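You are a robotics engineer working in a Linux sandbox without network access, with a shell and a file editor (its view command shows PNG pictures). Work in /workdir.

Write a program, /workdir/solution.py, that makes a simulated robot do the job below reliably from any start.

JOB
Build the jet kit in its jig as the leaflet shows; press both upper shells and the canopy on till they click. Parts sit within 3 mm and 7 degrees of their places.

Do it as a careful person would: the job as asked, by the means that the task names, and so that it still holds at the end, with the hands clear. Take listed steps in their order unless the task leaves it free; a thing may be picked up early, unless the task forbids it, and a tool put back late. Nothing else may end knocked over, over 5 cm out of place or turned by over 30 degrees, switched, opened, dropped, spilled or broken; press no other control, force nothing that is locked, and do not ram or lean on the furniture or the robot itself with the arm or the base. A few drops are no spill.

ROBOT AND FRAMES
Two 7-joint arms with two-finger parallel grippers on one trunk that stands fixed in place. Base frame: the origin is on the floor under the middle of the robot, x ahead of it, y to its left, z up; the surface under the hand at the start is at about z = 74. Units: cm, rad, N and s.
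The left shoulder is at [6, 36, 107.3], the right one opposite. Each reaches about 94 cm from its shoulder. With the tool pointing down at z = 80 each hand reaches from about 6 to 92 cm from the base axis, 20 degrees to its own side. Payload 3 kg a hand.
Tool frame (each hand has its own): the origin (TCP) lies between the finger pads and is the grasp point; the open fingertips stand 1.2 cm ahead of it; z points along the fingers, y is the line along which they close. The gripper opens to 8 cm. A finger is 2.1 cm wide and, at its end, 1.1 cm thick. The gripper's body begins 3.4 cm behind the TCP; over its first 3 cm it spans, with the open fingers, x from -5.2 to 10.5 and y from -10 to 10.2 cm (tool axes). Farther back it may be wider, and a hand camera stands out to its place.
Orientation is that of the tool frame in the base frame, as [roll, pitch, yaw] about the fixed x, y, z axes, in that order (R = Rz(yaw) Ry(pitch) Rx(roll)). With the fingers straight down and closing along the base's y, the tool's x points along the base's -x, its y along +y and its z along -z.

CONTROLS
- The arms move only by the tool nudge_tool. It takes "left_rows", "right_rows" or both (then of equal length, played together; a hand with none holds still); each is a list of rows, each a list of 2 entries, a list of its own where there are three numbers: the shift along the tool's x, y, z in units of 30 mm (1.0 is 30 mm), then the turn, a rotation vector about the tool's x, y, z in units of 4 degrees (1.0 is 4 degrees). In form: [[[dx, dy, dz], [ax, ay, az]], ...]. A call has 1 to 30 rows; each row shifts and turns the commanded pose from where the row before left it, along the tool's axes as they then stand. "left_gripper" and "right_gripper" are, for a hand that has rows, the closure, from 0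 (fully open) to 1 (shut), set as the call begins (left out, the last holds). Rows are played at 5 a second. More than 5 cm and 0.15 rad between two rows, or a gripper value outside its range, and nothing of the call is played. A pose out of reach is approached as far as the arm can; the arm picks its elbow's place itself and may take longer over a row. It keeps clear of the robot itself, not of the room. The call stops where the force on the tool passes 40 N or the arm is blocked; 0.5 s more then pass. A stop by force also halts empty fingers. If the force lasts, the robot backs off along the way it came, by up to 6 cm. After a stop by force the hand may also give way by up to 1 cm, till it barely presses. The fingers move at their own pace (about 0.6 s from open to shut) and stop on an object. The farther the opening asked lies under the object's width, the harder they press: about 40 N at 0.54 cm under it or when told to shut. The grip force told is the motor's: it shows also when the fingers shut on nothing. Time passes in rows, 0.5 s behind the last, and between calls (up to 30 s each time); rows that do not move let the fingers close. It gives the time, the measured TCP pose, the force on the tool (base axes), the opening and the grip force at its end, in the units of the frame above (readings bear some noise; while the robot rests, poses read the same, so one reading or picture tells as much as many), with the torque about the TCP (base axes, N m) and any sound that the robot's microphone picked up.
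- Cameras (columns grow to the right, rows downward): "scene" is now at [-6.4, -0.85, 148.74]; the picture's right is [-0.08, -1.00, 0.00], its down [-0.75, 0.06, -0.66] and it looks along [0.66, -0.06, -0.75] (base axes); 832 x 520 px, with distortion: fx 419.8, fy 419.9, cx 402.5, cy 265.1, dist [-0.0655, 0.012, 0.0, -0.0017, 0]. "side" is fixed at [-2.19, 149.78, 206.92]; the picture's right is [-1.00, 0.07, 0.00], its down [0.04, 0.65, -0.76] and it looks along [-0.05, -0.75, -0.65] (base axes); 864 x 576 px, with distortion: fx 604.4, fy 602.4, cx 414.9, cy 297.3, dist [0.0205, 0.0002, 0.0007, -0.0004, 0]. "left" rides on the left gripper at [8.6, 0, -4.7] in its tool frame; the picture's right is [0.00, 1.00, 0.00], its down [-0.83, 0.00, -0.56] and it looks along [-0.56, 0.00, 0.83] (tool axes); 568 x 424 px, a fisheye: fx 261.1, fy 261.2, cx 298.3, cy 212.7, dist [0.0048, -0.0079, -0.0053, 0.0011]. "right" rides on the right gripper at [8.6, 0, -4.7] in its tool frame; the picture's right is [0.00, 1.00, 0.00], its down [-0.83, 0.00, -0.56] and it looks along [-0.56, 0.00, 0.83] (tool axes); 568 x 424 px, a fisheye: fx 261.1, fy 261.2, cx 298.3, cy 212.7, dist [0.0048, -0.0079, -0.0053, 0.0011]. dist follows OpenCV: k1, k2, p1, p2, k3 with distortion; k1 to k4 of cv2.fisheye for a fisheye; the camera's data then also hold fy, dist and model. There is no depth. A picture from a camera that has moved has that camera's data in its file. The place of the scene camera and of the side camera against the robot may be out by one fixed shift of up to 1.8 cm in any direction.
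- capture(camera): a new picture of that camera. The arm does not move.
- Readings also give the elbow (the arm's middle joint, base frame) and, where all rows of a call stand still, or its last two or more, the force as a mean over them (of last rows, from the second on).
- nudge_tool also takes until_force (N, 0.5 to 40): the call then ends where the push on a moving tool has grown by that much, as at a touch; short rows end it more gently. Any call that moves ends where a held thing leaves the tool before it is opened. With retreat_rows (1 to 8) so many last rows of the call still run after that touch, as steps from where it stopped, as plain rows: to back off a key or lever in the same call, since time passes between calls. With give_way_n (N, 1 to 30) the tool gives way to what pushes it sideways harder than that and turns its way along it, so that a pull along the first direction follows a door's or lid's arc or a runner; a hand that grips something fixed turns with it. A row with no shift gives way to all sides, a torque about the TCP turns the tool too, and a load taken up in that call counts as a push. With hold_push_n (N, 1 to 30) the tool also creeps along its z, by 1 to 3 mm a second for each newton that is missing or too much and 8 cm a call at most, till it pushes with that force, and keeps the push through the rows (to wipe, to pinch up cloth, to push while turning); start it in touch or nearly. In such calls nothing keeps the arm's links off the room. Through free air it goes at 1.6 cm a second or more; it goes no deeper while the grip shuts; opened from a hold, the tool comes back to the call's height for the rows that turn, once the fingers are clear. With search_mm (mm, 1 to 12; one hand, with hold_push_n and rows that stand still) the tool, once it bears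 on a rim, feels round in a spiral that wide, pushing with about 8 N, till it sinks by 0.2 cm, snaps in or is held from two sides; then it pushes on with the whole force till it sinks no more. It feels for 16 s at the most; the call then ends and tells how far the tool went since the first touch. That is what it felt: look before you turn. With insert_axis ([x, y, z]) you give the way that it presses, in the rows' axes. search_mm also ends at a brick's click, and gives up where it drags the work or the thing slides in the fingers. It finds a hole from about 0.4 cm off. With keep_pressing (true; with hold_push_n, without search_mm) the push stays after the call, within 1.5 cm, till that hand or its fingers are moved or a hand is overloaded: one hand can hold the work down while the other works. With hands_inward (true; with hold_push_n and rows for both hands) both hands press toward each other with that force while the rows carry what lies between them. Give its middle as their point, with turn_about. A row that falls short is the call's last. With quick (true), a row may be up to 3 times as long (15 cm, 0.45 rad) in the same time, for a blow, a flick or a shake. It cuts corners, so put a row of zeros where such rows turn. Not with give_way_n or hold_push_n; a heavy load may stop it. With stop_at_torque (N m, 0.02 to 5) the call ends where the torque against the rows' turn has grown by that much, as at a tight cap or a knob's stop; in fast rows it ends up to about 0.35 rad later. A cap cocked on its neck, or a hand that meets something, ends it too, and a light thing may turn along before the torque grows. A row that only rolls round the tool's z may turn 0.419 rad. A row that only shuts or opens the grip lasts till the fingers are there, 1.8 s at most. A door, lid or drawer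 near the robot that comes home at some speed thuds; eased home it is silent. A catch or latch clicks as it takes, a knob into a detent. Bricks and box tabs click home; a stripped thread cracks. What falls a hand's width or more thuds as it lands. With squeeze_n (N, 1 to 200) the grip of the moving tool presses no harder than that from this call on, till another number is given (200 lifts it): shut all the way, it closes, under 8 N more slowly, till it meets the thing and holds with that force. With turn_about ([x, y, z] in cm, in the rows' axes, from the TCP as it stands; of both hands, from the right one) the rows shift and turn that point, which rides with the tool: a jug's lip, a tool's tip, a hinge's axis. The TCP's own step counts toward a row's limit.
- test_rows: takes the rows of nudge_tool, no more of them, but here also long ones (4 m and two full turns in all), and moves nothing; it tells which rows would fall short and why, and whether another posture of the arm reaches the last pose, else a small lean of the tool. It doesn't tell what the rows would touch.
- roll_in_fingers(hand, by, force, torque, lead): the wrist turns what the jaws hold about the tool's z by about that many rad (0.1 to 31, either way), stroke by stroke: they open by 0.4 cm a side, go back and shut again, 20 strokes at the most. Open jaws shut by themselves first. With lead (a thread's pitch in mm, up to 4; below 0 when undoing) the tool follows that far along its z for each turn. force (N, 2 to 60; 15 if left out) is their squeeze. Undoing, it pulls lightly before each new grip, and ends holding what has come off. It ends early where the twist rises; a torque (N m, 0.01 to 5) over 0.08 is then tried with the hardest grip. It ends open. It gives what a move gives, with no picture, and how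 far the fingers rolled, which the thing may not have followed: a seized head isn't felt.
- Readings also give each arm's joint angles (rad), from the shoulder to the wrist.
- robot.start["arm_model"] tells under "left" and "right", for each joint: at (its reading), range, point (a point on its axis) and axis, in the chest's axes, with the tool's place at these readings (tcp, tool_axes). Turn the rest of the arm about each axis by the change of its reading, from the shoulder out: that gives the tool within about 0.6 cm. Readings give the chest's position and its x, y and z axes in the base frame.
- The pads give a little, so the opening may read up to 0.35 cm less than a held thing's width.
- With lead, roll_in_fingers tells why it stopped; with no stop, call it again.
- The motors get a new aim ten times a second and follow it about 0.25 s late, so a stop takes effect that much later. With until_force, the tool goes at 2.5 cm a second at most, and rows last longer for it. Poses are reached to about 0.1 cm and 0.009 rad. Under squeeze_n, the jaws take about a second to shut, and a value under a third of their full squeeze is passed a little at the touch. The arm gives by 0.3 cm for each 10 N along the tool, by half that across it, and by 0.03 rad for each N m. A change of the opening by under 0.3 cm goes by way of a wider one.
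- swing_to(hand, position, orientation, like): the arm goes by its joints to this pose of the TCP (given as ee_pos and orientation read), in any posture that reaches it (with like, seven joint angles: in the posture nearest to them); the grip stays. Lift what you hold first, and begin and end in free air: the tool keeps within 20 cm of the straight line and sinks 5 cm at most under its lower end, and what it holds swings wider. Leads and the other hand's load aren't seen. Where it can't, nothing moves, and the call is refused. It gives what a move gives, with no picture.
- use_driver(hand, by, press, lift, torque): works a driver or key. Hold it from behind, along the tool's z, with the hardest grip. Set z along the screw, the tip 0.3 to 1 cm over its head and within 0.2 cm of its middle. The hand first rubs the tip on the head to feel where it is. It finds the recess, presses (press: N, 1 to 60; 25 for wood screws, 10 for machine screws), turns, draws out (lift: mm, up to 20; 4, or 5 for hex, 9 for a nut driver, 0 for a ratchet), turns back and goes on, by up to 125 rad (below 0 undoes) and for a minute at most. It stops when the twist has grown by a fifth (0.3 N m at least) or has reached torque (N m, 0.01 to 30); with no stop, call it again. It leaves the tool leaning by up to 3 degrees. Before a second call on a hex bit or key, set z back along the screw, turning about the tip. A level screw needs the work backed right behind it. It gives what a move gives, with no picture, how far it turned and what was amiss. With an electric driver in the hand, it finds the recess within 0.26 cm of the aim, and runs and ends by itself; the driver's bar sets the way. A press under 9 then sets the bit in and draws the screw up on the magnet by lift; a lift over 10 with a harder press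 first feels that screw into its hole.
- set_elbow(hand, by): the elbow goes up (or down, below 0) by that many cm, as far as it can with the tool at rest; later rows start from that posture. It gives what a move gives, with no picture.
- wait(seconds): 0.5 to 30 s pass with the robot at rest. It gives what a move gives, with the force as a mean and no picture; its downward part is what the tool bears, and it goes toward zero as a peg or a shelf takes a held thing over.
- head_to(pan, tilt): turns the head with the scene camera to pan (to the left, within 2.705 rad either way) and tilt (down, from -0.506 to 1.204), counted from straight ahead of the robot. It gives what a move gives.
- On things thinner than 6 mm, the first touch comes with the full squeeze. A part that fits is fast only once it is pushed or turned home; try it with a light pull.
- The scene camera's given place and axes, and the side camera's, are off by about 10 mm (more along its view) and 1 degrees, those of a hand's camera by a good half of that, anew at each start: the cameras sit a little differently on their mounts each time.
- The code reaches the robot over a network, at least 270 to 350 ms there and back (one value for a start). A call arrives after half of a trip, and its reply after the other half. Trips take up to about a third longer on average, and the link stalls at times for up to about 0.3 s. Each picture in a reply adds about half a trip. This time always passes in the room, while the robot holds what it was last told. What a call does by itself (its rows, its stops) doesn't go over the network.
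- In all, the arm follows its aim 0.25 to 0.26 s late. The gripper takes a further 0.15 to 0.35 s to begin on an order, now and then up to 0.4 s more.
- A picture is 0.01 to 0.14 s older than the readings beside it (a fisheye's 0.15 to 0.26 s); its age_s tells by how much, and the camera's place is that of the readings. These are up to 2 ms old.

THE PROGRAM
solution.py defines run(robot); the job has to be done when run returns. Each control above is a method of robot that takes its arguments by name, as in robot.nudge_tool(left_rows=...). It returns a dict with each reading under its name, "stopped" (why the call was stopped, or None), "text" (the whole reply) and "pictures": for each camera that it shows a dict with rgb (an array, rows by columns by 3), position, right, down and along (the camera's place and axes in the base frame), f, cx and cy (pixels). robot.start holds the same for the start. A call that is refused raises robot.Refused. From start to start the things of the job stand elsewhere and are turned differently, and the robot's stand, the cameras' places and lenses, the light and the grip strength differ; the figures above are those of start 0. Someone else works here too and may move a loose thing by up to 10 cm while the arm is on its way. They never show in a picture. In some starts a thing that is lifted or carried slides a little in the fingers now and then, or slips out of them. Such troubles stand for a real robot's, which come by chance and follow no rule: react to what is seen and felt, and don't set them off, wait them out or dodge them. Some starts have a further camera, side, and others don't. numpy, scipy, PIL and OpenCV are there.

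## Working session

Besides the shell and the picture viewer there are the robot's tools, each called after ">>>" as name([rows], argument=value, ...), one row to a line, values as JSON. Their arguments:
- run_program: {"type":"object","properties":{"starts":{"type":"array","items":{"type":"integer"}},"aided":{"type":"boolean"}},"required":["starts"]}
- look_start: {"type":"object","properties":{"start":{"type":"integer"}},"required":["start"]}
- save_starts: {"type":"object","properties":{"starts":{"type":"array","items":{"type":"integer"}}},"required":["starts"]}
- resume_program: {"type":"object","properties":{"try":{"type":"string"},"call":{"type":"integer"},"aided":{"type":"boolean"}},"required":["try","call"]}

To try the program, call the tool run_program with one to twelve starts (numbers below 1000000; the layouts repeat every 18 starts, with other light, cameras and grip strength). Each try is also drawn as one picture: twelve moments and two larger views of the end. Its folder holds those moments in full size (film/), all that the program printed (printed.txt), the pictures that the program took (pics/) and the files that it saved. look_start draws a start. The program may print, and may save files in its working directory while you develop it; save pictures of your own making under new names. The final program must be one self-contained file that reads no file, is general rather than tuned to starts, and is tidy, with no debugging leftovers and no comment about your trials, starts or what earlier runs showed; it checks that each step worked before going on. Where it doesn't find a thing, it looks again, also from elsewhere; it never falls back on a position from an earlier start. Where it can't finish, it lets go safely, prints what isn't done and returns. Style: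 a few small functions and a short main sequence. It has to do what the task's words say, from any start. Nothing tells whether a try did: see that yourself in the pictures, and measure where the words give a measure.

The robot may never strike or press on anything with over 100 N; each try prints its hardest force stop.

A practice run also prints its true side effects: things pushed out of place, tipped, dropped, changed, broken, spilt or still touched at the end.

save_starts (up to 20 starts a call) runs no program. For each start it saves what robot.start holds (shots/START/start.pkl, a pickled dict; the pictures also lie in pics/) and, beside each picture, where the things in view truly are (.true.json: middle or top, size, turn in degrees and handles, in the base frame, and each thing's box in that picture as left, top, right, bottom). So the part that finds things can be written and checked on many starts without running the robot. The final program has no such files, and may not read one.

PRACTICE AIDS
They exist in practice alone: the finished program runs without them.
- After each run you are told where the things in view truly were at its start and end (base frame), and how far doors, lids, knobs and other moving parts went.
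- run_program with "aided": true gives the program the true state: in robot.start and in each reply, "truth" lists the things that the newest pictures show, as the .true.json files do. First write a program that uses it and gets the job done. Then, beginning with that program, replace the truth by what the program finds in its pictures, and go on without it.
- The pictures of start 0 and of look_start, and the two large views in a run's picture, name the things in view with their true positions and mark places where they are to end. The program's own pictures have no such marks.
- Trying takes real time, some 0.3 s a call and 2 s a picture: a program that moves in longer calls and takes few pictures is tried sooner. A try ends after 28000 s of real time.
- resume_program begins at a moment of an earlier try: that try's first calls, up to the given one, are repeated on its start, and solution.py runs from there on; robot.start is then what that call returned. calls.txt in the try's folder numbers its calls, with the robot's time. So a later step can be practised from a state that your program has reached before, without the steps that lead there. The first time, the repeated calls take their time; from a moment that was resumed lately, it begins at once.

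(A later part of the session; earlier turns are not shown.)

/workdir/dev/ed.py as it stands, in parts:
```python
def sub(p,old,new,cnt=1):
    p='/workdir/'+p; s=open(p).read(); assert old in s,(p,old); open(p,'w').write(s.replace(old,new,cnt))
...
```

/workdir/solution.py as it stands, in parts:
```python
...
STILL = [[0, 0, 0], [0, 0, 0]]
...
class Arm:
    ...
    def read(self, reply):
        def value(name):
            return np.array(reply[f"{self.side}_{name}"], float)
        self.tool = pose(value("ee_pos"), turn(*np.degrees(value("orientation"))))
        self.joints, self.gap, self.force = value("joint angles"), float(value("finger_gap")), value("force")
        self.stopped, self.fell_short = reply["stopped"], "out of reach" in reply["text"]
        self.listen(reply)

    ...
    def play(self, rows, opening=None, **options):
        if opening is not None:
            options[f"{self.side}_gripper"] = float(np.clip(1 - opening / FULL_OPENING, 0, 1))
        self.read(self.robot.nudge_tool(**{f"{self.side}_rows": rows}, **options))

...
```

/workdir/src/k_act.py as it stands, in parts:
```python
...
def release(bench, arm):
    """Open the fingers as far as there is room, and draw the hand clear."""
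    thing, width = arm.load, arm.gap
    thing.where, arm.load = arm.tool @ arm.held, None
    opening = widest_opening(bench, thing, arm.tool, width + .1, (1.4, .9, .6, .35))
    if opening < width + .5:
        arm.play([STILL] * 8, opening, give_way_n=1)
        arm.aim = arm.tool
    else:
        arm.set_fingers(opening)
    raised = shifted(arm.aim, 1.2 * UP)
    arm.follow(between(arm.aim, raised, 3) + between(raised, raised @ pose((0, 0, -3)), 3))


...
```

```bash
cd /workdir; for d in runs/041_start*; do echo $d; grep -E "EXP|RIGHT|lean \[|!!|EXC|HEARD" $d/notes.txt | cut -c1-150; done
```

```text
runs/041_start0
85 HEARD ['heard: snap']
168 !! Stopped, as dev stop. Not fitted: tub, ballast, seat, seat, intake, intake, engine, engine, tailplane, spar, front shell, canopy, nozzle, nozzl
174 lean [-0.04 0.03 -0.01|1.9 -0.3 1.3]
174 lean [0.02 -0.02 0.09|-2.6 -0.2 1.4]
191 lean [-0.01 0.00 0.02|0.1 -0.8 -0.4]
191 lean [-0.00 0.09 0.06|2.1 -0.3 1.4]
217 EXP A tilt5 off[-0.05 -0.28  0.06] -> tilt5 off[-0.05 -0.28  0.06] 0.28
232 EXP B tilt5 off[-0.05  0.22  0.06] -> tilt0 off[-0.05 -0.08  0.06] 0.67
245 EXP C tilt5 off[-0.05 -0.38  0.06] -> tilt0 off[-0.05  0.02  0.06] 0.31
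258 EXP D tilt0 off[-0.05  0.02  0.06] -> tilt0 off[-0.05  0.02  0.06] 0.60
286 EXP A tilt5 off[ 0.02 -0.24  0.06] -> tilt0 off[ 0.02 -0.04  0.06] 0.26
298 EXP B tilt4 off[0.02 0.26 0.06] -> tilt0 off[ 0.02 -0.04  0.06] 0.54
310 EXP C tilt5 off[-0.08 -0.24  0.06] -> tilt4 off[-0.08  0.26  0.06] 0.33
320 EXP D tilt5 off[-0.08  0.26  0.06] -> tilt0 off[-0.08  0.06  0.06] 0.43
323 RIGHT ['tilt0 off[-0.05  0.12  0.06]', 'tilt5 off[-0.08  0.26  0.06]']
329 lean [-0.10 0.02 0.01|0.0 -0.9 -0.2]
329 lean [-0.09 0.03 0.06|-3.4 -0.4 1.5]
350 lean [-0.05 0.01 0.01|-0.0 -0.9 -0.2]
350 lean [-0.04 0.12 0.08|2.0 -0.4 1.7]
350 RIGHTED True ['tilt0 off[-0.07  0.04  0.06]', 'tilt0 off[-0.03  0.08  0.06]']
377 EXP A tilt0 off[ 0.03 -0.06  0.06] -> tilt4 off[ 0.03 -0.16  0.06] 0.26
392 EXP B tilt5 off[ 0.02 -0.46  0.06] -> tilt0 off[0.03 0.04 0.06] 0.55
405 EXP C tilt5 off[0.03 0.14 0.06] -> tilt5 off[ 0.03 -0.26  0.06] 0.34
415 EXP D tilt5 off[ 0.02 -0.46  0.06] -> tilt0 off[ 0.03 -0.06  0.06] 0.64
442 EXP A tilt5 off[0.08 0.18 0.06] -> tilt0 off[ 0.07 -0.02  0.06] 0.25
454 EXP B tilt5 off[-0.03 -0.42  0.06] -> tilt0 off[-0.03 -0.02  0.06] 0.51
466 EXP C tilt5 off[-0.02  0.18  0.06] -> tilt3 off[-0.02  0.18  0.06] 0.35
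476 EXP D tilt0 off[-0.03 -0.12  0.06] -> tilt0 off[-0.03 -0.12  0.06] 0.66
479 RIGHT ['tilt0 off[ 0.03 -0.26  0.06]', 'tilt5 off[-0.03 -0.42  0.06]']
485 lean [-0.03 -0.07 0.03|1.6 -0.5 1.0]
485 lean [-0.01 -0.01 0.11|5.3 -0.6 0.5]
501 lean [-0.07 -0.00 0.01|0.0 -0.8 -0.5]
501 lean [-0.04 -0.01 0.06|1.0 -0.4 1.0]
501 RIGHTED True ['tilt0 off[-0.   -0.04  0.06]', 'tilt0 off[-0.04 -0.1   0.06]']
519 EXP A tilt5 off[-0.   -0.44  0.06] -> tilt0 off[-0.    0.06  0.06] 0.30
531 EXP B tilt5 off[-0.    0.16  0.06] -> tilt0 off[-0.   -0.04  0.06] 0.55
541 EXP C tilt0 off[-0.   -0.14  0.06] -> tilt0 off[-0.   -0.04  0.06] 0.31
554 EXP D tilt5 off[-0.    0.16  0.06] -> tilt0 off[-0.   -0.04  0.06] 0.63
583 EXP A tilt5 off[ 0.06 -0.3   0.06] -> tilt0 off[ 0.06 -0.    0.06] 0.28
598 EXP B tilt0 off[ 0.06 -0.    0.06] -> tilt0 off[ 0.06 -0.    0.06] 0.53
611 EXP C tilt5 off[ 0.06 -0.4   0.06] -> tilt0 off[-0.04 -0.    0.06] 0.35
624 EXP D tilt5 off[-0.04  0.2   0.06] -> tilt0 off[-0.04 -0.    0.06] 0.50
627 RIGHT ['tilt0 off[-0.1  -0.04  0.06]', 'tilt5 off[-0.04  0.2   0.06]']
633 lean [-0.05 -0.01 0.02|0.3 -0.7 -0.4]
633 lean [-0.05 -0.02 0.08|-3.8 -0.3 1.0]
654 lean [-0.04 -0.01 -0.03|0.3 -0.9 -0.1]
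654 lean [-0.04 0.01 0.05|-3.3 -0.3 1.5]
667 lean [-0.03 -0.02 0.02|0.3 -0.9 -0.2]
667 lean [-0.04 0.02 0.07|1.2 -0.5 0.9]
667 RIGHTED True ['tilt0 off[-0.04 -0.08  0.05]', 'tilt0 off[-0.   -0.04  0.05]']
runs/041_start3
110 HEARD ['heard: snap']
186 !! Stopped, as dev stop. Not fitted: tub, ballast, seat, seat, intake, intake, engine, engine, tailplane, spar, front shell, canopy, nozzle, nozzl
192 lean [-0.05 0.05 0.04|1.1 -0.6 1.7]
192 lean [-0.03 -0.01 0.07|0.2 -0.3 0.7]
215 EXP A tilt0 off[-0.08 -0.05  0.05] -> tilt0 off[-0.09  0.05  0.05] 0.29
230 EXP B tilt5 off[-0.09  0.25  0.05] -> tilt0 off[-0.08 -0.05  0.05] 0.60
240 EXP C tilt5 off[-0.08 -0.35  0.06] -> tilt0 off[-0.08 -0.05  0.05] 0.31
253 EXP D tilt5 off[-0.09  0.25  0.05] -> tilt0 off[-0.09  0.05  0.05] 0.48
280 EXP A tilt5 off[-0.14 -0.31  0.06] -> tilt0 off[-0.14 -0.01  0.06] 0.29
291 EXP B tilt5 off[-0.14  0.29  0.06] -> tilt0 off[-0.14  0.09  0.06] 0.55
301 EXP C tilt5 off[-0.14 -0.31  0.06] -> tilt0 off[-0.04 -0.01  0.06] 0.32
311 EXP D tilt4 off[-0.04  0.29  0.06] -> tilt0 off[-0.14 -0.01  0.06] 0.46
314 RIGHT ['tilt0 off[-0.09  0.05  0.05]', 'tilt5 off[-0.14  0.29  0.06]']
320 lean [-0.10 0.01 0.05|0.9 -0.3 1.2]
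320 lean [-0.10 -0.02 0.04|-4.6 -0.3 0.9]
340 lean [-0.05 0.07 0.04|1.3 -0.5 0.9]
340 lean [-0.10 0.05 0.05|0.8 -0.3 1.1]
340 RIGHTED True ['tilt0 off[-0.06  0.02  0.05]', 'tilt0 off[-0.12 -0.04  0.06]']
362 EXP A tilt5 off[-0.06  0.22  0.05] -> tilt4 off[-0.06  0.22  0.05] 0.29
376 EXP B tilt5 off[-0.05 -0.38  0.05] -> tilt0 off[-0.06  0.02  0.05] 0.58
389 EXP C tilt5 off[-0.06  0.22  0.05] -> tilt0 off[-0.06  0.02  0.05] 0.34
399 EXP D tilt5 off[-0.05 -0.38  0.05] -> tilt0 off[-0.06  0.02  0.05] 0.71
427 EXP A tilt5 off[-0.13  0.26  0.06] -> tilt2 off[-0.12  0.16  0.06] 0.26
442 EXP B tilt5 off[-0.12 -0.34  0.06] -> tilt0 off[-0.12 -0.04  0.06] 0.59
452 EXP C tilt5 off[-0.13  0.26  0.06] -> tilt4 off[-0.12  0.16  0.06] 0.33
464 EXP D tilt5 off[-0.12 -0.34  0.06] -> tilt0 off[-0.12 -0.04  0.06] 0.67
467 RIGHT ['tilt5 off[-0.06  0.12  0.05]', 'tilt5 off[-0.12 -0.34  0.06]']
473 lean [-0.10 -0.03 0.06|-4.1 -0.3 0.9]
473 lean [-0.13 0.10 0.07|5.5 -0.2 0.8]
505 lean [-0.06 -0.03 0.08|-0.4 -0.5 -1.3]
505 lean [-0.04 0.06 0.07|1.1 -0.5 1.0]
505 RIGHTED True ['tilt0 off[-0.02 -0.04  0.05]', 'tilt0 off[-0.06  0.    0.06]']
529 EXP A tilt5 off[-0.01 -0.34  0.05] -> tilt5 off[-0.02 -0.24  0.05] 0.30
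544 EXP B tilt5 off[-0.02  0.26  0.05] -> tilt0 off[-0.02 -0.04  0.05] 0.60
557 EXP C tilt5 off[-0.01 -0.34  0.05] -> tilt0 off[-0.02  0.06  0.05] 0.33
569 EXP D tilt5 off[-0.02  0.26  0.05] -> tilt0 off[-0.02 -0.04  0.05] 0.47
594 EXP A tilt5 off[-0.06 -0.3   0.06] -> tilt0 off[-0.06  0.    0.06] 0.29
609 EXP B tilt5 off[-0.07  0.3   0.06] -> tilt0 off[-0.07  0.1   0.06] 0.59
622 EXP C tilt5 off[-0.06 -0.3   0.06] -> tilt0 off[-0.06  0.    0.06] 0.34
635 EXP D tilt5 off[-0.07  0.3   0.06] -> tilt0 off[-0.07  0.1   0.06] 0.64
638 RIGHT ['tilt0 off[-0.02  0.06  0.05]', 'tilt5 off[-0.07  0.3   0.06]']
644 lean [-0.06 -0.03 0.07|-0.3 -0.4 -0.6]
644 lean [-0.06 0.00 0.07|-4.4 -0.3 0.6]
662 lean [-0.05 -0.05 0.06|-0.4 -0.5 -0.8]
662 lean [-0.05 0.05 0.07|5.1 -0.6 1.2]
678 lean [-0.04 -0.06 0.08|-0.3 -0.6 -0.8]
678 lean [-0.04 0.07 0.08|1.4 -0.5 1.4]
678 RIGHTED True ['tilt0 off[ 0.02 -0.09  0.05]', 'tilt0 off[-0.07  0.04  0.05]']
runs/041_start6
84 HEARD ['heard: snap']
164 !! Stopped, as dev stop. Not fitted: tub, ballast, seat, seat, intake, intake, engine, engine, tailplane, spar, front shell, canopy, nozzle, nozzl
170 lean [0.00 -0.04 0.05|-0.3 -0.8 -0.9]
170 lean [-0.02 0.02 0.10|1.4 -0.4 1.5]
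194 EXP A tilt5 off[-0.05 -0.2   0.06] -> tilt0 off[-0.05  0.    0.06] 0.27
209 EXP B tilt5 off[-0.15  0.3   0.06] -> tilt0 off[-0.15  0.    0.06] 0.58
218 EXP C tilt5 off[-0.05 -0.3   0.06] -> tilt0 off[-0.05  0.    0.06] 0.33
231 EXP D tilt5 off[-0.15  0.3   0.06] -> tilt0 off[-0.15  0.    0.06] 0.49
260 EXP A tilt5 off[-0.08 -0.16  0.06] -> tilt0 off[-0.08  0.04  0.06] 0.29
273 EXP B tilt5 off[-0.08  0.34  0.06] -> tilt0 off[-0.08 -0.06  0.06] 0.58
286 EXP C tilt5 off[-0.08 -0.26  0.06] -> tilt5 off[-0.08 -0.16  0.06] 0.33
299 EXP D tilt5 off[-0.08  0.34  0.06] -> tilt0 off[-0.08 -0.06  0.06] 0.46
302 RIGHT ['tilt0 off[-0.05  0.1   0.06]', 'tilt5 off[-0.08  0.34  0.06]']
308 lean [-0.05 -0.01 0.10|1.1 -0.4 1.4]
308 lean [-0.09 0.02 0.13|-3.9 -0.2 1.2]
326 lean [-0.05 -0.03 0.08|1.0 -0.4 1.3]
326 lean [-0.06 0.03 0.06|0.6 -0.5 0.3]
326 RIGHTED True ['tilt0 off[-0.03 -0.01  0.06]', 'tilt0 off[-0.08  0.03  0.06]']
348 EXP A tilt5 off[-0.03  0.19  0.06] -> tilt5 off[-0.03  0.19  0.06] 0.30
363 EXP B tilt5 off[-0.03 -0.41  0.06] -> tilt0 off[-0.03 -0.01  0.06] 0.59
373 EXP C tilt5 off[-0.13  0.19  0.06] -> tilt0 off[-0.13 -0.01  0.06] 0.34
386 EXP D tilt5 off[-0.03 -0.31  0.06] -> tilt0 off[-0.03 -0.11  0.06] 0.47
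408 EXP A tilt5 off[-0.08  0.23  0.06] -> tilt0 off[-0.08 -0.07  0.06] 0.27
421 EXP B tilt5 off[-0.09 -0.27  0.06] -> tilt0 off[-0.08  0.03  0.06] 0.56
433 EXP C tilt5 off[-0.08  0.23  0.06] -> tilt0 off[-0.08 -0.07  0.06] 0.34
443 EXP D tilt5 off[-0.09 -0.27  0.06] -> tilt3 off[-0.09 -0.27  0.06] 0.51
446 RIGHT ['tilt0 off[-0.03 -0.21  0.06]', 'tilt5 off[-0.09 -0.37  0.06]']
452 lean [-0.07 -0.03 0.10|1.1 -0.5 1.3]
452 lean [-0.10 0.05 0.11|5.0 -0.1 0.3]
470 lean [-0.09 -0.03 0.09|1.1 -0.5 1.3]
470 lean [-0.07 0.03 0.09|-2.6 -0.6 1.0]
487 lean [-0.10 -0.01 0.09|1.2 -0.3 1.4]
487 lean [-0.10 0.04 0.07|-1.9 -0.4 1.0]
487 RIGHTED True ['tilt0 off[-0.08 -0.08  0.05]', 'tilt3 off[-0.08  0.16  0.05]']
510 EXP A tilt5 off[-0.08 -0.18  0.05] -> tilt0 off[-0.08 -0.08  0.05] 0.30
522 EXP B tilt5 off[-0.08  0.32  0.05] -> tilt0 off[-0.08 -0.08  0.05] 0.58
535 EXP C tilt5 off[-0.08 -0.28  0.05] -> tilt0 off[-0.08  0.02  0.05] 0.34
548 EXP D tilt5 off[-0.08  0.22  0.05] -> tilt0 off[-0.08  0.02  0.05] 0.47
575 EXP A tilt5 off[-0.08 -0.24  0.05] -> tilt0 off[-0.08  0.06  0.05] 0.32
587 EXP B tilt5 off[-0.08  0.36  0.05] -> tilt0 off[-0.08  0.06  0.05] 0.57
600 EXP C tilt5 off[-0.08 -0.14  0.05] -> tilt5 off[-0.08 -0.14  0.05] 0.32
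613 EXP D tilt5 off[-0.08  0.36  0.05] -> tilt3 off[-0.08  0.36  0.05] 0.64
616 RIGHT ['tilt5 off[-0.08 -0.08  0.05]', 'tilt0 off[-0.08  0.16  0.05]']
622 lean [-0.11 0.02 0.12|5.1 -0.3 0.9]
622 lean [-0.08 -0.00 0.11|0.3 -0.2 1.0]
641 lean [-0.09 0.01 0.10|4.9 -0.4 0.7]
641 lean [-0.06 -0.01 0.08|0.3 -0.6 0.7]
662 lean [-0.09 0.01 0.08|0.7 -0.4 1.0]
662 lean [-0.06 0.00 0.07|0.5 -0.6 0.8]
662 RIGHTED True ['tilt0 off[-0.05 -0.05  0.05]', 'tilt0 off[-0.1  -0.01  0.04]']
```

```bash
cd /workdir; cat > /tmp/e5.py <<'E'
exec(open('/workdir/dev/ed.py').read())
K='src/k_act.py'
sub(K,'''    """Open the fingers as far as there is room, and draw the hand clear."""''','''    """Open the fingers as far as there is room, and draw the hand clear; a fin first finds its feet between them."""''')
sub(K,'''    if opening < width + .5:
        arm.play([STILL] * 8''','''    if thing.kind == "fin" and opening > width + .5:
        arm.play([STILL] * 6, width + .31)
    if opening < width + .5:
        arm.play([STILL] * 8''')
E
python3 /tmp/e5.py
./mk.sh; echo 'DROPSETUP = "SKIP, STOP_AT, TODROP = (*range(8), 10, 14, 15, 16, 17), 99, {18, 19} | ({11} if START % 2 else {12})"' >> solution.py; cat dev/drops.py >> solution.py
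```

```text
(no output)
```

>>> run_program(starts=[150,151,152,153,154,155,156,157], aided=true)

```text
start 150: the program ran to its end; ended at 1798 s after 879 calls; force stops 0; side effects: none; picture: runs/042_start150/film.png
truly, at the start (base frame, cm): nose ballast middle [48.6, 4.5, 75.7], turned 144.0 degrees; cockpit tub middle [53.0, 10.8, 76.0], turned 6.0 degrees; ejection seat middle [46.1, -17.0, 75.5], turned -64.0 degrees; ejection seat middle [46.1, 31.5, 74.7], turned -163.0 degrees; air intake middle [72.1, 26.0, 76.1], turned -75.0 degrees; jet engine middle [54.5, -1.2, 76.0], turned -180.0 degrees; exhaust nozzle middle [53.0, -19.1, 76.1], turned 18.0 degrees; port kit wing middle [72.8, -21.0, 76.7], turned -90.0 degrees; tail fin middle [52.5, -31.9, 77.9], turned -90.0 degrees; air intake middle [81.7, 49.9, 74.7], turned -32.0 degrees; jet engine middle [54.5, -11.0, 76.0], turned -180.0 degrees; exhaust nozzle middle [53.0, -24.9, 76.1], turned 18.0 degrees; starboard kit wing middle [71.7, -31.0, 76.7], turned -90.0 degrees; tail fin middle [57.3, -31.9, 77.9], turned -90.0 degrees; spar carrier middle [80.2, 33.1, 76.2], turned -85.0 degrees; tailplane middle [69.3, 50.9, 75.1], turned -165.0 degrees
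truly, at the end (base frame, cm): nose ballast middle [48.3, 5.3, 75.7], turned 144.0 degrees; cockpit tub middle [52.7, 11.6, 76.0], turned 6.0 degrees; ejection seat middle [46.1, -17.0, 75.5], turned -64.0 degrees; ejection seat middle [46.1, 31.5, 74.7], turned -163.0 degrees; air intake middle [71.9, 26.6, 76.1], turned -75.0 degrees; jet engine middle [54.3, -0.5, 76.0], turned 180.0 degrees; exhaust nozzle middle [52.6, -18.3, 76.1], turned 1.0 degrees; port kit wing middle [55.2, 4.5, 78.4], turned -91.0 degrees; tail fin middle [67.8, -5.5, 83.3], turned -90.0 degrees; air intake middle [81.7, 49.9, 74.7], turned -32.0 degrees; jet engine middle [54.2, -10.3, 76.0], turned 0.0 degrees; exhaust nozzle middle [52.6, -24.1, 76.1], turned 1.0 degrees; starboard kit wing middle [75.3, 4.2, 78.4], turned -90.0 degrees; tail fin middle [62.6, -5.4, 83.3], turned -90.0 degrees; spar carrier middle [65.2, 5.4, 78.8], turned 89.0 degrees; tailplane middle [65.3, -7.3, 78.5], turned -90.0 degrees
Trying again, as I let go.
Trying again, as the fin does not go in.
The hull has ridden up on the jig.
Trying again, as I let go.
Trying again, as I let go.
The jet is built.

start 151: the program ran to its end; ended at 10017 s after 4456 calls; force stops 14, the hardest at 49 N; side effects: none; picture: runs/042_start151/film.png
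truly, at the start (base frame, cm): nose ballast middle [62.0, 3.2, 75.7], turned -10.0 degrees; cockpit tub middle [38.0, 35.9, 75.9], turned 25.0 degrees; ejection seat middle [66.5, 5.6, 76.5], turned 36.0 degrees; ejection seat middle [36.3, -21.4, 75.5], turned 116.0 degrees; air intake middle [46.3, 35.1, 76.1], turned 8.0 degrees; jet engine middle [44.5, -11.2, 76.0], turned 180.0 degrees; exhaust nozzle middle [43.0, -29.1, 76.1], turned 18.0 degrees; port kit wing middle [62.8, -31.0, 76.7], turned -90.0 degrees; tail fin middle [42.5, -42.0, 77.9], turned -90.0 degrees; air intake middle [36.7, 0.5, 75.1], turned 85.0 degrees; jet engine middle [44.5, -21.0, 76.0], turned 180.0 degrees; exhaust nozzle middle [43.0, -34.9, 76.1], turned 18.0 degrees; starboard kit wing middle [61.7, -41.0, 76.7], turned -90.0 degrees; tail fin middle [47.3, -42.0, 77.9], turned -90.0 degrees; spar carrier middle [62.7, 22.0, 76.2], turned -90.0 degrees; tailplane middle [61.7, 32.0, 75.9], turned -90.0 degrees
truly, at the end (base frame, cm): nose ballast middle [63.0, 4.2, 75.7], turned -11.0 degrees; cockpit tub middle [35.5, 36.8, 75.0], turned 40.0 degrees; ejection seat middle [69.1, 8.7, 75.7], turned 39.0 degrees; ejection seat middle [36.3, -21.4, 75.5], turned 116.0 degrees; air intake middle [47.9, 36.5, 76.1], turned 7.0 degrees; jet engine middle [45.3, -10.1, 76.0], turned 179.0 degrees; exhaust nozzle middle [43.3, -27.4, 76.1], turned 17.0 degrees; port kit wing middle [40.8, -2.7, 75.4], turned -66.0 degrees; tail fin middle [48.8, -12.1, 75.2], turned -170.0 degrees; air intake middle [38.7, 1.2, 75.1], turned 89.0 degrees; jet engine middle [44.9, -19.6, 76.0], turned -1.0 degrees; exhaust nozzle middle [43.2, -33.4, 76.1], turned 17.0 degrees; starboard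 kit wing middle [66.1, -5.2, 75.4], turned -92.0 degrees; tail fin middle [52.1, -20.6, 75.2], turned -156.0 degrees; spar carrier middle [55.7, -5.8, 79.7], turned -92.0 degrees; tailplane middle [55.6, -16.8, 78.8], turned -98.0 degrees
ome up.
Trying again, as the port wing has shifted in the fingers.
Trying again, as the port wing does not go in.
The fin needs a closer look.
The fin needs a closer look.
The starboard wing needs a closer look.
Trying again, as the right hand cannot get to its place.
Trying again, as the right hand cannot get to its place.
Trying again, as the left hand cannot get to its place.
Trying again, as the right hand cannot get to its place.
Trying again, as the fingers met something on their way round the fin.
Trying again, as the right hand cannot get to its place.
Letting go here: the right hand did not get through.
Trying again, as the fin does not go in.
Trying again, as the fin does not go in.
Trying again, as the fin does not go in.
Trying again, as the fingers met something on their way round the fin.
Trying again, as the fingers met something on their way round the fin.
Trying again, as the fin does not go in.
Trying again, as the fingers met something on their way round the fin.
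Trying again, as no hand can get at the fin.
Trying again, as no hand can get at the fin.
Trying again, as no hand can get at the fin.
Trying again, as no hand can get at the fin.
Trying again, as the left hand cannot get to its place.
Trying again, as the right hand cannot get to its place.
Trying again, as the left hand cannot get to its place.
Trying again, as the right hand cannot get to its place.
Trying again, as the left hand cannot get to its place.
Trying again, as the right hand cannot get to its place.
Trying again, as the fingers met something on their way round the starboard wing.
Trying again, as the right hand cannot get to its place.
Trying again, as the fingers met something on their way round the starboard wing.
Trying again, as the fingers met something on their way round the starboard wing.
Trying again, as the left hand cannot get to its place.
Trying again, as the right hand cannot get to its place.
Trying again, as the left hand did not get through.
Trying again, as the fingers met something on their way round the starboard wing.
Trying again, as the fingers met something on their way round the starboard wing.
Trying again, as the fingers met something on their way round the starboard wing.
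The jet is built.
Trying again, as no hand gets to where it is needed.
Trying again, as no hand gets to where it is needed.
Trying again, as no hand gets to where it is needed.
Trying again, as no hand gets to where it is needed.
The mat is not quite back in its place.

start 152: the program ran to its end; ended at 7634 s after 3145 calls; force stops 1, the hardest at 41 N; side effects: kit engine0 on the floor; picture: runs/042_start152/film.png
truly, at the start (base frame, cm): nose ballast middle [58.8, 6.2, 75.7], turned 8.0 degrees; cockpit tub middle [51.4, 10.1, 76.0], turned 82.0 degrees; ejection seat middle [61.8, 30.2, 76.5], turned -5.0 degrees; ejection seat middle [59.8, -27.0, 76.5], turned 131.0 degrees; air intake middle [72.7, 24.2, 76.1], turned 115.0 degrees; jet engine middle [54.5, -1.2, 76.0], turned -180.0 degrees; exhaust nozzle middle [53.0, -19.1, 76.1], turned 18.0 degrees; port kit wing middle [72.8, -21.0, 76.7], turned -90.0 degrees; tail fin middle [52.5, -31.9, 77.9], turned -90.0 degrees; air intake middle [78.9, 17.9, 76.1], turned 25.0 degrees; jet engine middle [54.5, -11.0, 76.0], turned -180.0 degrees; exhaust nozzle middle [53.0, -24.9, 76.1], turned 18.0 degrees; starboard kit wing middle [71.7, -31.0, 76.7], turned -90.0 degrees; tail fin middle [57.3, -31.9, 77.9], turned -90.0 degrees; spar carrier middle [72.7, 32.0, 76.2], turned -90.0 degrees; tailplane middle [51.2, 45.6, 75.9], turned 180.0 degrees
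truly, at the end (base frame, cm): nose ballast middle [58.8, 6.5, 75.7], turned 8.0 degrees; cockpit tub middle [51.9, 10.2, 76.0], turned 82.0 degrees; ejection seat middle [62.1, 30.3, 76.5], turned -5.0 degrees; ejection seat middle [60.7, -26.9, 76.5], turned 131.0 degrees; air intake middle [73.0, 24.4, 76.1], turned 115.0 degrees; jet engine middle [27.4, -10.5, 1.0], turned 32.0 degrees; exhaust nozzle middle [53.8, -19.0, 76.1], turned 177.0 degrees; port kit wing middle [56.4, 3.7, 76.6], turned -90.0 degrees; tail fin middle [78.4, -8.1, 78.8], turned -49.0 degrees; air intake middle [79.3, 18.2, 76.1], turned 26.0 degrees; jet engine middle [55.3, -10.9, 76.0], turned -179.0 degrees; exhaust nozzle middle [53.9, -24.8, 76.1], turned 156.0 degrees; starboard kit wing middle [82.5, 6.3, 75.5], turned -134.0 degrees; tail fin middle [70.8, -4.7, 78.1], turned 17.0 degrees; spar carrier middle [79.1, 5.0, 76.5], turned -103.0 degrees; tailplane middle [76.5, -7.9, 76.7], turned -104.0 degrees
Trying again, as the fingers met something on their way round the rear shell.
Trying again, as I let go.
Trying again, as the right hand cannot get to its place.
Trying again, as no hand can get at the fin.
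Trying again, as no hand can get at the fin.
Trying again, as no hand can get at the fin.
Trying again, as no hand can get at the fin.
Trying again, as no hand can get at the fin.
Trying again, as no hand can get at the fin.
Trying again, as no hand can get at the fin.
Trying again, as no hand can get at the fin.
Trying again, as no hand can get at the fin.
Trying again, as no hand can get at the fin.
Trying again, as no hand can get at the fin.
Trying again, as no hand can get at the fin.
Trying again, as no hand can get at the fin.
Trying again, as no hand can get at the fin.
Trying again, as I let go.
Trying again, as the starboard wing has shifted in the fingers.
Trying again, as the starboard wing does not go in.
Letting go here: the starboard wing found nothing to stand on.
A shell or the canopy was not heard to click in again.
Trying again, as I let go.
Trying again, as the fingers did not close on the port wing.
Trying again, as the port wing did not come up.
The fin needs a closer look.
The port wing needs a closer look.
Trying again, as the fin does not go in.
Trying again, as the fingers met something on their way round the fin.
Trying again, as the fingers met something on their way round the fin.
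Trying again, as the fingers met something on their way round the fin.
Trying again, as the fingers met something on their way round the fin.
Trying again, as the fingers met something on their way round the fin.
Trying again, as the fingers met something on their way round the fin.
The jet is built.

start 153: the program ran to its end; ended at 2693 s after 1090 calls; force stops 0; side effects: none; picture: runs/042_start153/film.png
truly, at the start (base frame, cm): nose ballast middle [69.0, 22.9, 75.7], turned -145.0 degrees; cockpit tub middle [65.8, 2.1, 76.0], turned -170.0 degrees; ejection seat middle [78.9, 17.2, 76.5], turned 28.0 degrees; ejection seat middle [63.2, -2.5, 76.5], turned -141.0 degrees; air intake middle [73.5, 40.0, 74.7], turned -10.0 degrees; jet engine middle [64.5, -11.2, 76.0], turned -180.0 degrees; exhaust nozzle middle [63.0, -29.1, 76.1], turned 18.0 degrees; port kit wing middle [82.8, -31.0, 76.7], turned -90.0 degrees; tail fin middle [62.5, -41.9, 77.9], turned -90.0 degrees; air intake middle [83.0, 12.7, 76.1], turned 77.0 degrees; jet engine middle [64.5, -21.0, 76.0], turned -180.0 degrees; exhaust nozzle middle [63.0, -34.9, 76.1], turned 18.0 degrees; starboard kit wing middle [81.7, -41.0, 76.7], turned -90.0 degrees; tail fin middle [67.3, -41.9, 77.9], turned -90.0 degrees; spar carrier middle [82.7, 22.0, 76.2], turned -90.0 degrees; tailplane middle [89.1, 39.1, 75.4], turned 39.0 degrees
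truly, at the end (base frame, cm): nose ballast middle [68.7, 23.0, 75.7], turned -145.0 degrees; cockpit tub middle [65.6, 2.1, 76.0], turned -169.0 degrees; ejection seat middle [78.6, 17.4, 76.5], turned 29.0 degrees; ejection seat middle [63.1, -2.5, 76.5], turned -140.0 degrees; air intake middle [73.5, 40.0, 74.7], turned -10.0 degrees; jet engine middle [64.3, -10.9, 76.0], turned 180.0 degrees; exhaust nozzle middle [63.1, -29.1, 76.1], turned 18.0 degrees; port kit wing middle [69.0, -11.0, 75.5], turned -171.0 degrees; tail fin middle [72.8, -16.1, 83.3], turned -89.0 degrees; air intake middle [84.5, 13.2, 75.7], turned 85.0 degrees; jet engine middle [64.4, -21.7, 76.0], turned 0.0 degrees; exhaust nozzle middle [63.1, -34.9, 76.1], turned 18.0 degrees; starboard kit wing middle [85.4, -6.2, 78.3], turned -89.0 degrees; tail fin middle [78.0, -16.1, 83.3], turned -89.0 degrees; spar carrier middle [75.3, -5.3, 78.8], turned -89.0 degrees; tailplane middle [75.4, -18.0, 78.5], turned -89.0 degrees
Trying again, as I let go.
Trying again, as I let go.
Trying again, as I let go.
Trying again, as no hand can get at the port wing.
Trying again, as no hand can get at the port wing.
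Trying again, as no hand can get at the port wing.
Trying again, as no hand can get at the port wing.
Trying again, as no hand can get at the port wing.
Trying again, as no hand can get at the port wing.
Trying again, as no hand can get at the port wing.
Trying again, as no hand can get at the port wing.
Trying again, as no hand can get at the port wing.
Trying again, as no hand can get at the port wing.
Trying again, as no hand can get at the port wing.
Trying again, as no hand can get at the port wing.
Trying again, as no hand can get at the port wing.
The jet is built.

start 154: the program ran to its end; ended at 4575 s after 1658 calls; force stops 0; side effects: none; picture: runs/042_start154/film.png
truly, at the start (base frame, cm): nose ballast middle [30.7, -8.2, 75.7], turned -143.0 degrees; cockpit tub middle [26.4, 13.0, 75.0], turned -90.0 degrees; ejection seat middle [38.4, 32.1, 76.5], turned -107.0 degrees; ejection seat middle [47.6, -13.3, 76.5], turned -91.0 degrees; air intake middle [54.9, 19.6, 76.1], turned 2.0 degrees; jet engine middle [34.5, -1.2, 76.0], turned -180.0 degrees; exhaust nozzle middle [33.0, -19.1, 76.1], turned 18.0 degrees; port kit wing middle [52.8, -21.0, 76.7], turned -90.0 degrees; tail fin middle [32.5, -31.9, 77.9], turned -90.0 degrees; air intake middle [36.4, 11.1, 76.1], turned 130.0 degrees; jet engine middle [34.5, -11.0, 76.0], turned -180.0 degrees; exhaust nozzle middle [33.0, -24.9, 76.1], turned 18.0 degrees; starboard kit wing middle [51.7, -31.0, 76.7], turned -90.0 degrees; tail fin middle [37.3, -31.9, 77.9], turned -90.0 degrees; spar carrier middle [53.3, 33.1, 76.2], turned -104.0 degrees; tailplane middle [51.7, 42.1, 75.9], turned -90.0 degrees
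truly, at the end (base frame, cm): nose ballast middle [30.3, -8.3, 75.7], turned -151.0 degrees; cockpit tub middle [26.4, 13.0, 75.0], turned -90.0 degrees; ejection seat middle [38.4, 32.1, 76.5], turned -107.0 degrees; ejection seat middle [47.6, -13.3, 76.5], turned -91.0 degrees; air intake middle [54.9, 19.6, 76.1], turned 2.0 degrees; jet engine middle [34.5, 0.4, 76.0], turned 0.0 degrees; exhaust nozzle middle [33.0, -19.1, 76.1], turned 42.0 degrees; port kit wing middle [30.3, -0.1, 75.7], turned -28.0 degrees; tail fin middle [48.1, -6.2, 83.3], turned -90.0 degrees; air intake middle [36.4, 11.1, 76.1], turned 130.0 degrees; jet engine middle [34.6, -11.7, 76.0], turned 0.0 degrees; exhaust nozzle middle [33.0, -24.9, 76.1], turned 45.0 degrees; starboard kit wing middle [55.6, 3.5, 78.3], turned -90.0 degrees; tail fin middle [43.0, -6.2, 83.3], turned -90.0 degrees; spar carrier middle [45.6, 4.7, 78.8], turned 89.0 degrees; tailplane middle [45.6, -8.1, 78.5], turned -90.0 degrees
Trying again, as the fingers did not close on the tailplane.
Trying again, as I let go.
Trying again, as I let go.
Trying again, as I let go.
The jet is built.

start 155: the program ran to its end; ended at 7951 s after 3558 calls; force stops 1, the hardest at 40 N; side effects: kit tub on the floor; kit seat1 on the floor; kit engine0 on the floor; picture: runs/042_start155/film.png
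truly, at the start (base frame, cm): nose ballast middle [64.4, 15.5, 75.7], turned -9.0 degrees; cockpit tub middle [47.1, 27.8, 75.7], turned -55.0 degrees; ejection seat middle [71.6, -23.2, 76.5], turned 21.0 degrees; ejection seat middle [46.0, -6.6, 75.5], turned -56.0 degrees; air intake middle [64.0, 39.4, 75.1], turned 164.0 degrees; jet engine middle [54.5, -11.2, 76.0], turned -180.0 degrees; exhaust nozzle middle [53.0, -29.1, 76.1], turned 18.0 degrees; port kit wing middle [72.8, -31.0, 76.7], turned -90.0 degrees; tail fin middle [52.5, -41.9, 77.9], turned -90.0 degrees; air intake middle [79.4, 21.5, 76.1], turned 77.0 degrees; jet engine middle [54.5, -21.0, 76.0], turned -180.0 degrees; exhaust nozzle middle [53.0, -34.9, 76.1], turned 18.0 degrees; starboard kit wing middle [71.7, -41.0, 76.7], turned -90.0 degrees; tail fin middle [57.3, -41.9, 77.9], turned -90.0 degrees; spar carrier middle [66.4, 28.4, 76.2], turned -177.0 degrees; tailplane middle [79.5, 33.4, 75.9], turned 54.0 degrees
truly, at the end (base frame, cm): nose ballast middle [60.7, 15.5, 75.7], turned -9.0 degrees; cockpit tub middle [39.9, -15.3, 1.3], turned 135.0 degrees; ejection seat middle [67.7, -23.2, 76.5], turned 21.0 degrees; ejection seat middle [35.6, -8.1, 0.7], turned 19.0 degrees; air intake middle [64.0, 39.4, 75.1], turned 164.0 degrees; jet engine middle [26.0, -18.8, 1.0], turned -34.0 degrees; exhaust nozzle middle [48.9, -29.1, 76.1], turned 2.0 degrees; port kit wing middle [52.6, -5.6, 76.6], turned -89.0 degrees; tail fin middle [48.3, -41.9, 77.9], turned -90.0 degrees; air intake middle [75.9, 21.4, 76.1], turned 77.0 degrees; jet engine middle [50.4, -21.0, 76.0], turned 0.0 degrees; exhaust nozzle middle [48.9, -34.9, 76.1], turned 2.0 degrees; starboard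 kit wing middle [80.6, -6.6, 75.1], turned -109.0 degrees; tail fin middle [53.1, -41.9, 77.9], turned -90.0 degrees; spar carrier middle [68.5, -5.1, 78.0], turned 90.0 degrees; tailplane middle [61.7, -18.1, 78.8], turned -90.0 degrees
The hull has ridden up on the jig.
Trying again, as I let go.
Trying again, as I let go.
Trying again, as I let go.
Trying again, as the fingers did not close on the port wing.
Trying again, as the fingers did not close on the port wing.
Trying again, as the fingers did not close on the port wing.
The hull has ridden up on the jig.
The starboard wing needs a closer look.
Trying again, as the fingers met something on their way round the starboard wing.
Trying again, as the right hand did not get through.
Trying again, as the fingers met something on their way round the starboard wing.
Trying again, as the starboard wing does not go in.
Trying again, as the starboard wing does not go in.
Trying again, as the starboard wing does not go in.
Trying again, as the starboard wing does not go in.
Trying again, as the starboard wing does not go in.
Trying again, as the starboard wing does not go in.
Trying again, as the starboard wing does not go in.
Trying again, as the starboard wing does not go in.
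Trying again, as the fingers met something on their way round the starboard wing.
Trying again, as the starboard wing does not go in.
Trying again, as the left hand cannot get to its place.
The port wing needs a closer look.
Trying again, as the fingers did not close on the port wing.
Trying again, as the port wing does not go in.
The jet is built.
Trying again, as no hand gets to where it is needed.
Trying again, as no hand gets to where it is needed.
Trying again, as no hand gets to where it is needed.
Trying again, as no hand gets to where it is needed.
Trying again, as no hand gets to where it is needed.
The mat is not quite back in its place.

start 156: the program ran to its end; ended at 1874 s after 879 calls; force stops 0; side effects: none; picture: runs/042_start156/film.png
truly, at the start (base frame, cm): nose ballast middle [40.3, -2.9, 75.7], turned -108.0 degrees; cockpit tub middle [38.1, 4.3, 76.0], turned 42.0 degrees; ejection seat middle [44.8, 32.2, 76.5], turned -175.0 degrees; ejection seat middle [39.1, -32.8, 76.5], turned 156.0 degrees; air intake middle [70.8, 24.8, 76.1], turned -76.0 degrees; jet engine middle [44.5, -6.2, 76.0], turned 180.0 degrees; exhaust nozzle middle [43.0, -24.1, 76.1], turned 18.0 degrees; port kit wing middle [62.8, -26.0, 76.7], turned -90.0 degrees; tail fin middle [42.5, -37.0, 77.9], turned -90.0 degrees; air intake middle [70.4, 12.7, 76.1], turned 174.0 degrees; jet engine middle [44.5, -16.0, 76.0], turned 180.0 degrees; exhaust nozzle middle [43.0, -29.9, 76.1], turned 18.0 degrees; starboard kit wing middle [61.7, -36.0, 76.7], turned -90.0 degrees; tail fin middle [47.3, -37.0, 77.9], turned -90.0 degrees; spar carrier middle [55.0, 23.4, 76.2], turned 65.0 degrees; tailplane middle [68.4, 39.7, 75.9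], turned 116.0 degrees
truly, at the end (base frame, cm): nose ballast middle [40.3, -2.9, 75.7], turned -108.0 degrees; cockpit tub middle [38.0, 4.3, 75.9], turned 42.0 degrees; ejection seat middle [44.8, 32.2, 76.5], turned -175.0 degrees; ejection seat middle [39.1, -32.8, 76.5], turned 156.0 degrees; air intake middle [70.8, 24.8, 76.1], turned -76.0 degrees; jet engine middle [44.5, -6.2, 76.0], turned 0.0 degrees; exhaust nozzle middle [43.0, -24.1, 76.1], turned 18.0 degrees; port kit wing middle [45.5, -1.5, 78.4], turned -90.0 degrees; tail fin middle [58.2, -11.3, 83.3], turned -90.0 degrees; air intake middle [70.5, 12.7, 76.1], turned 174.0 degrees; jet engine middle [44.5, -16.0, 76.0], turned 180.0 degrees; exhaust nozzle middle [43.0, -29.9, 76.1], turned 16.0 degrees; starboard kit wing middle [65.6, -1.6, 78.4], turned -90.0 degrees; tail fin middle [53.0, -11.3, 83.3], turned -90.0 degrees; spar carrier middle [55.6, -0.4, 78.8], turned -90.0 degrees; tailplane middle [55.6, -13.2, 78.5], turned -90.0 degrees
Trying again, as the fingers did not close on the rear shell.
Trying again, as I let go.
Trying again, as the fingers met something on their way round the fin.
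Trying again, as the fingers met something on their way round the fin.
Trying again, as I let go.
Trying again, as I let go.
The fin needs a closer look.
The jet is built.

start 157: the program ran to its end; ended at 4118 s after 1561 calls; force stops 0; side effects: none; picture: runs/042_start157/film.png
truly, at the start (base frame, cm): nose ballast middle [31.4, 0.2, 75.7], turned 9.0 degrees; cockpit tub middle [29.3, 16.7, 76.0], turned 165.0 degrees; ejection seat middle [27.4, -0.1, 75.5], turned -78.0 degrees; ejection seat middle [58.4, 33.3, 76.5], turned -170.0 degrees; air intake middle [52.4, 30.3, 76.1], turned 2.0 degrees; jet engine middle [34.5, 3.8, 76.0], turned -180.0 degrees; exhaust nozzle middle [33.0, -14.1, 76.1], turned 18.0 degrees; port kit wing middle [52.8, -16.0, 76.7], turned -90.0 degrees; tail fin middle [32.5, -26.9, 77.9], turned -90.0 degrees; air intake middle [46.0, 42.6, 76.1], turned 107.0 degrees; jet engine middle [34.5, -6.0, 76.0], turned -180.0 degrees; exhaust nozzle middle [33.0, -19.9, 76.1], turned 18.0 degrees; starboard kit wing middle [51.7, -26.0, 76.7], turned -90.0 degrees; tail fin middle [37.3, -26.9, 77.9], turned -90.0 degrees; spar carrier middle [52.7, 37.0, 76.2], turned -90.0 degrees; tailplane middle [51.6, 55.8, 75.1], turned 1.0 degrees
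truly, at the end (base frame, cm): nose ballast middle [31.6, -0.5, 75.7], turned 9.0 degrees; cockpit tub middle [29.3, 16.6, 76.0], turned 178.0 degrees; ejection seat middle [27.4, -0.1, 75.5], turned -78.0 degrees; ejection seat middle [58.6, 32.6, 76.5], turned -170.0 degrees; air intake middle [52.6, 29.6, 76.1], turned 2.0 degrees; jet engine middle [38.4, 4.3, 76.0], turned -165.0 degrees; exhaust nozzle middle [33.3, -14.8, 76.1], turned 179.0 degrees; port kit wing middle [32.9, 11.4, 75.4], turned -50.0 degrees; tail fin middle [43.1, -1.9, 83.3], turned -90.0 degrees; air intake middle [46.2, 41.9, 76.1], turned 107.0 degrees; jet engine middle [34.8, -6.7, 76.0], turned -180.0 degrees; exhaust nozzle middle [33.3, -20.6, 76.1], turned 20.0 degrees; starboard kit wing middle [55.7, 7.8, 78.3], turned -90.0 degrees; tail fin middle [48.3, -1.9, 83.3], turned -90.0 degrees; spar carrier middle [45.7, 8.9, 78.8], turned -90.0 degrees; tailplane middle [45.7, -3.8, 78.5], turned -90.0 degrees
Trying again, as I let go.
Trying again, as I let go.
Trying again, as the fingers did not close on the starboard wing.
Trying again, as the fingers met something on their way round the starboard wing.
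Trying again, as the fingers met something on their way round the starboard wing.
Trying again, as the fingers did not close on the starboard wing.
Trying again, as the fingers did not close on the starboard wing.
Trying again, as I let go.
The jet is built.
```

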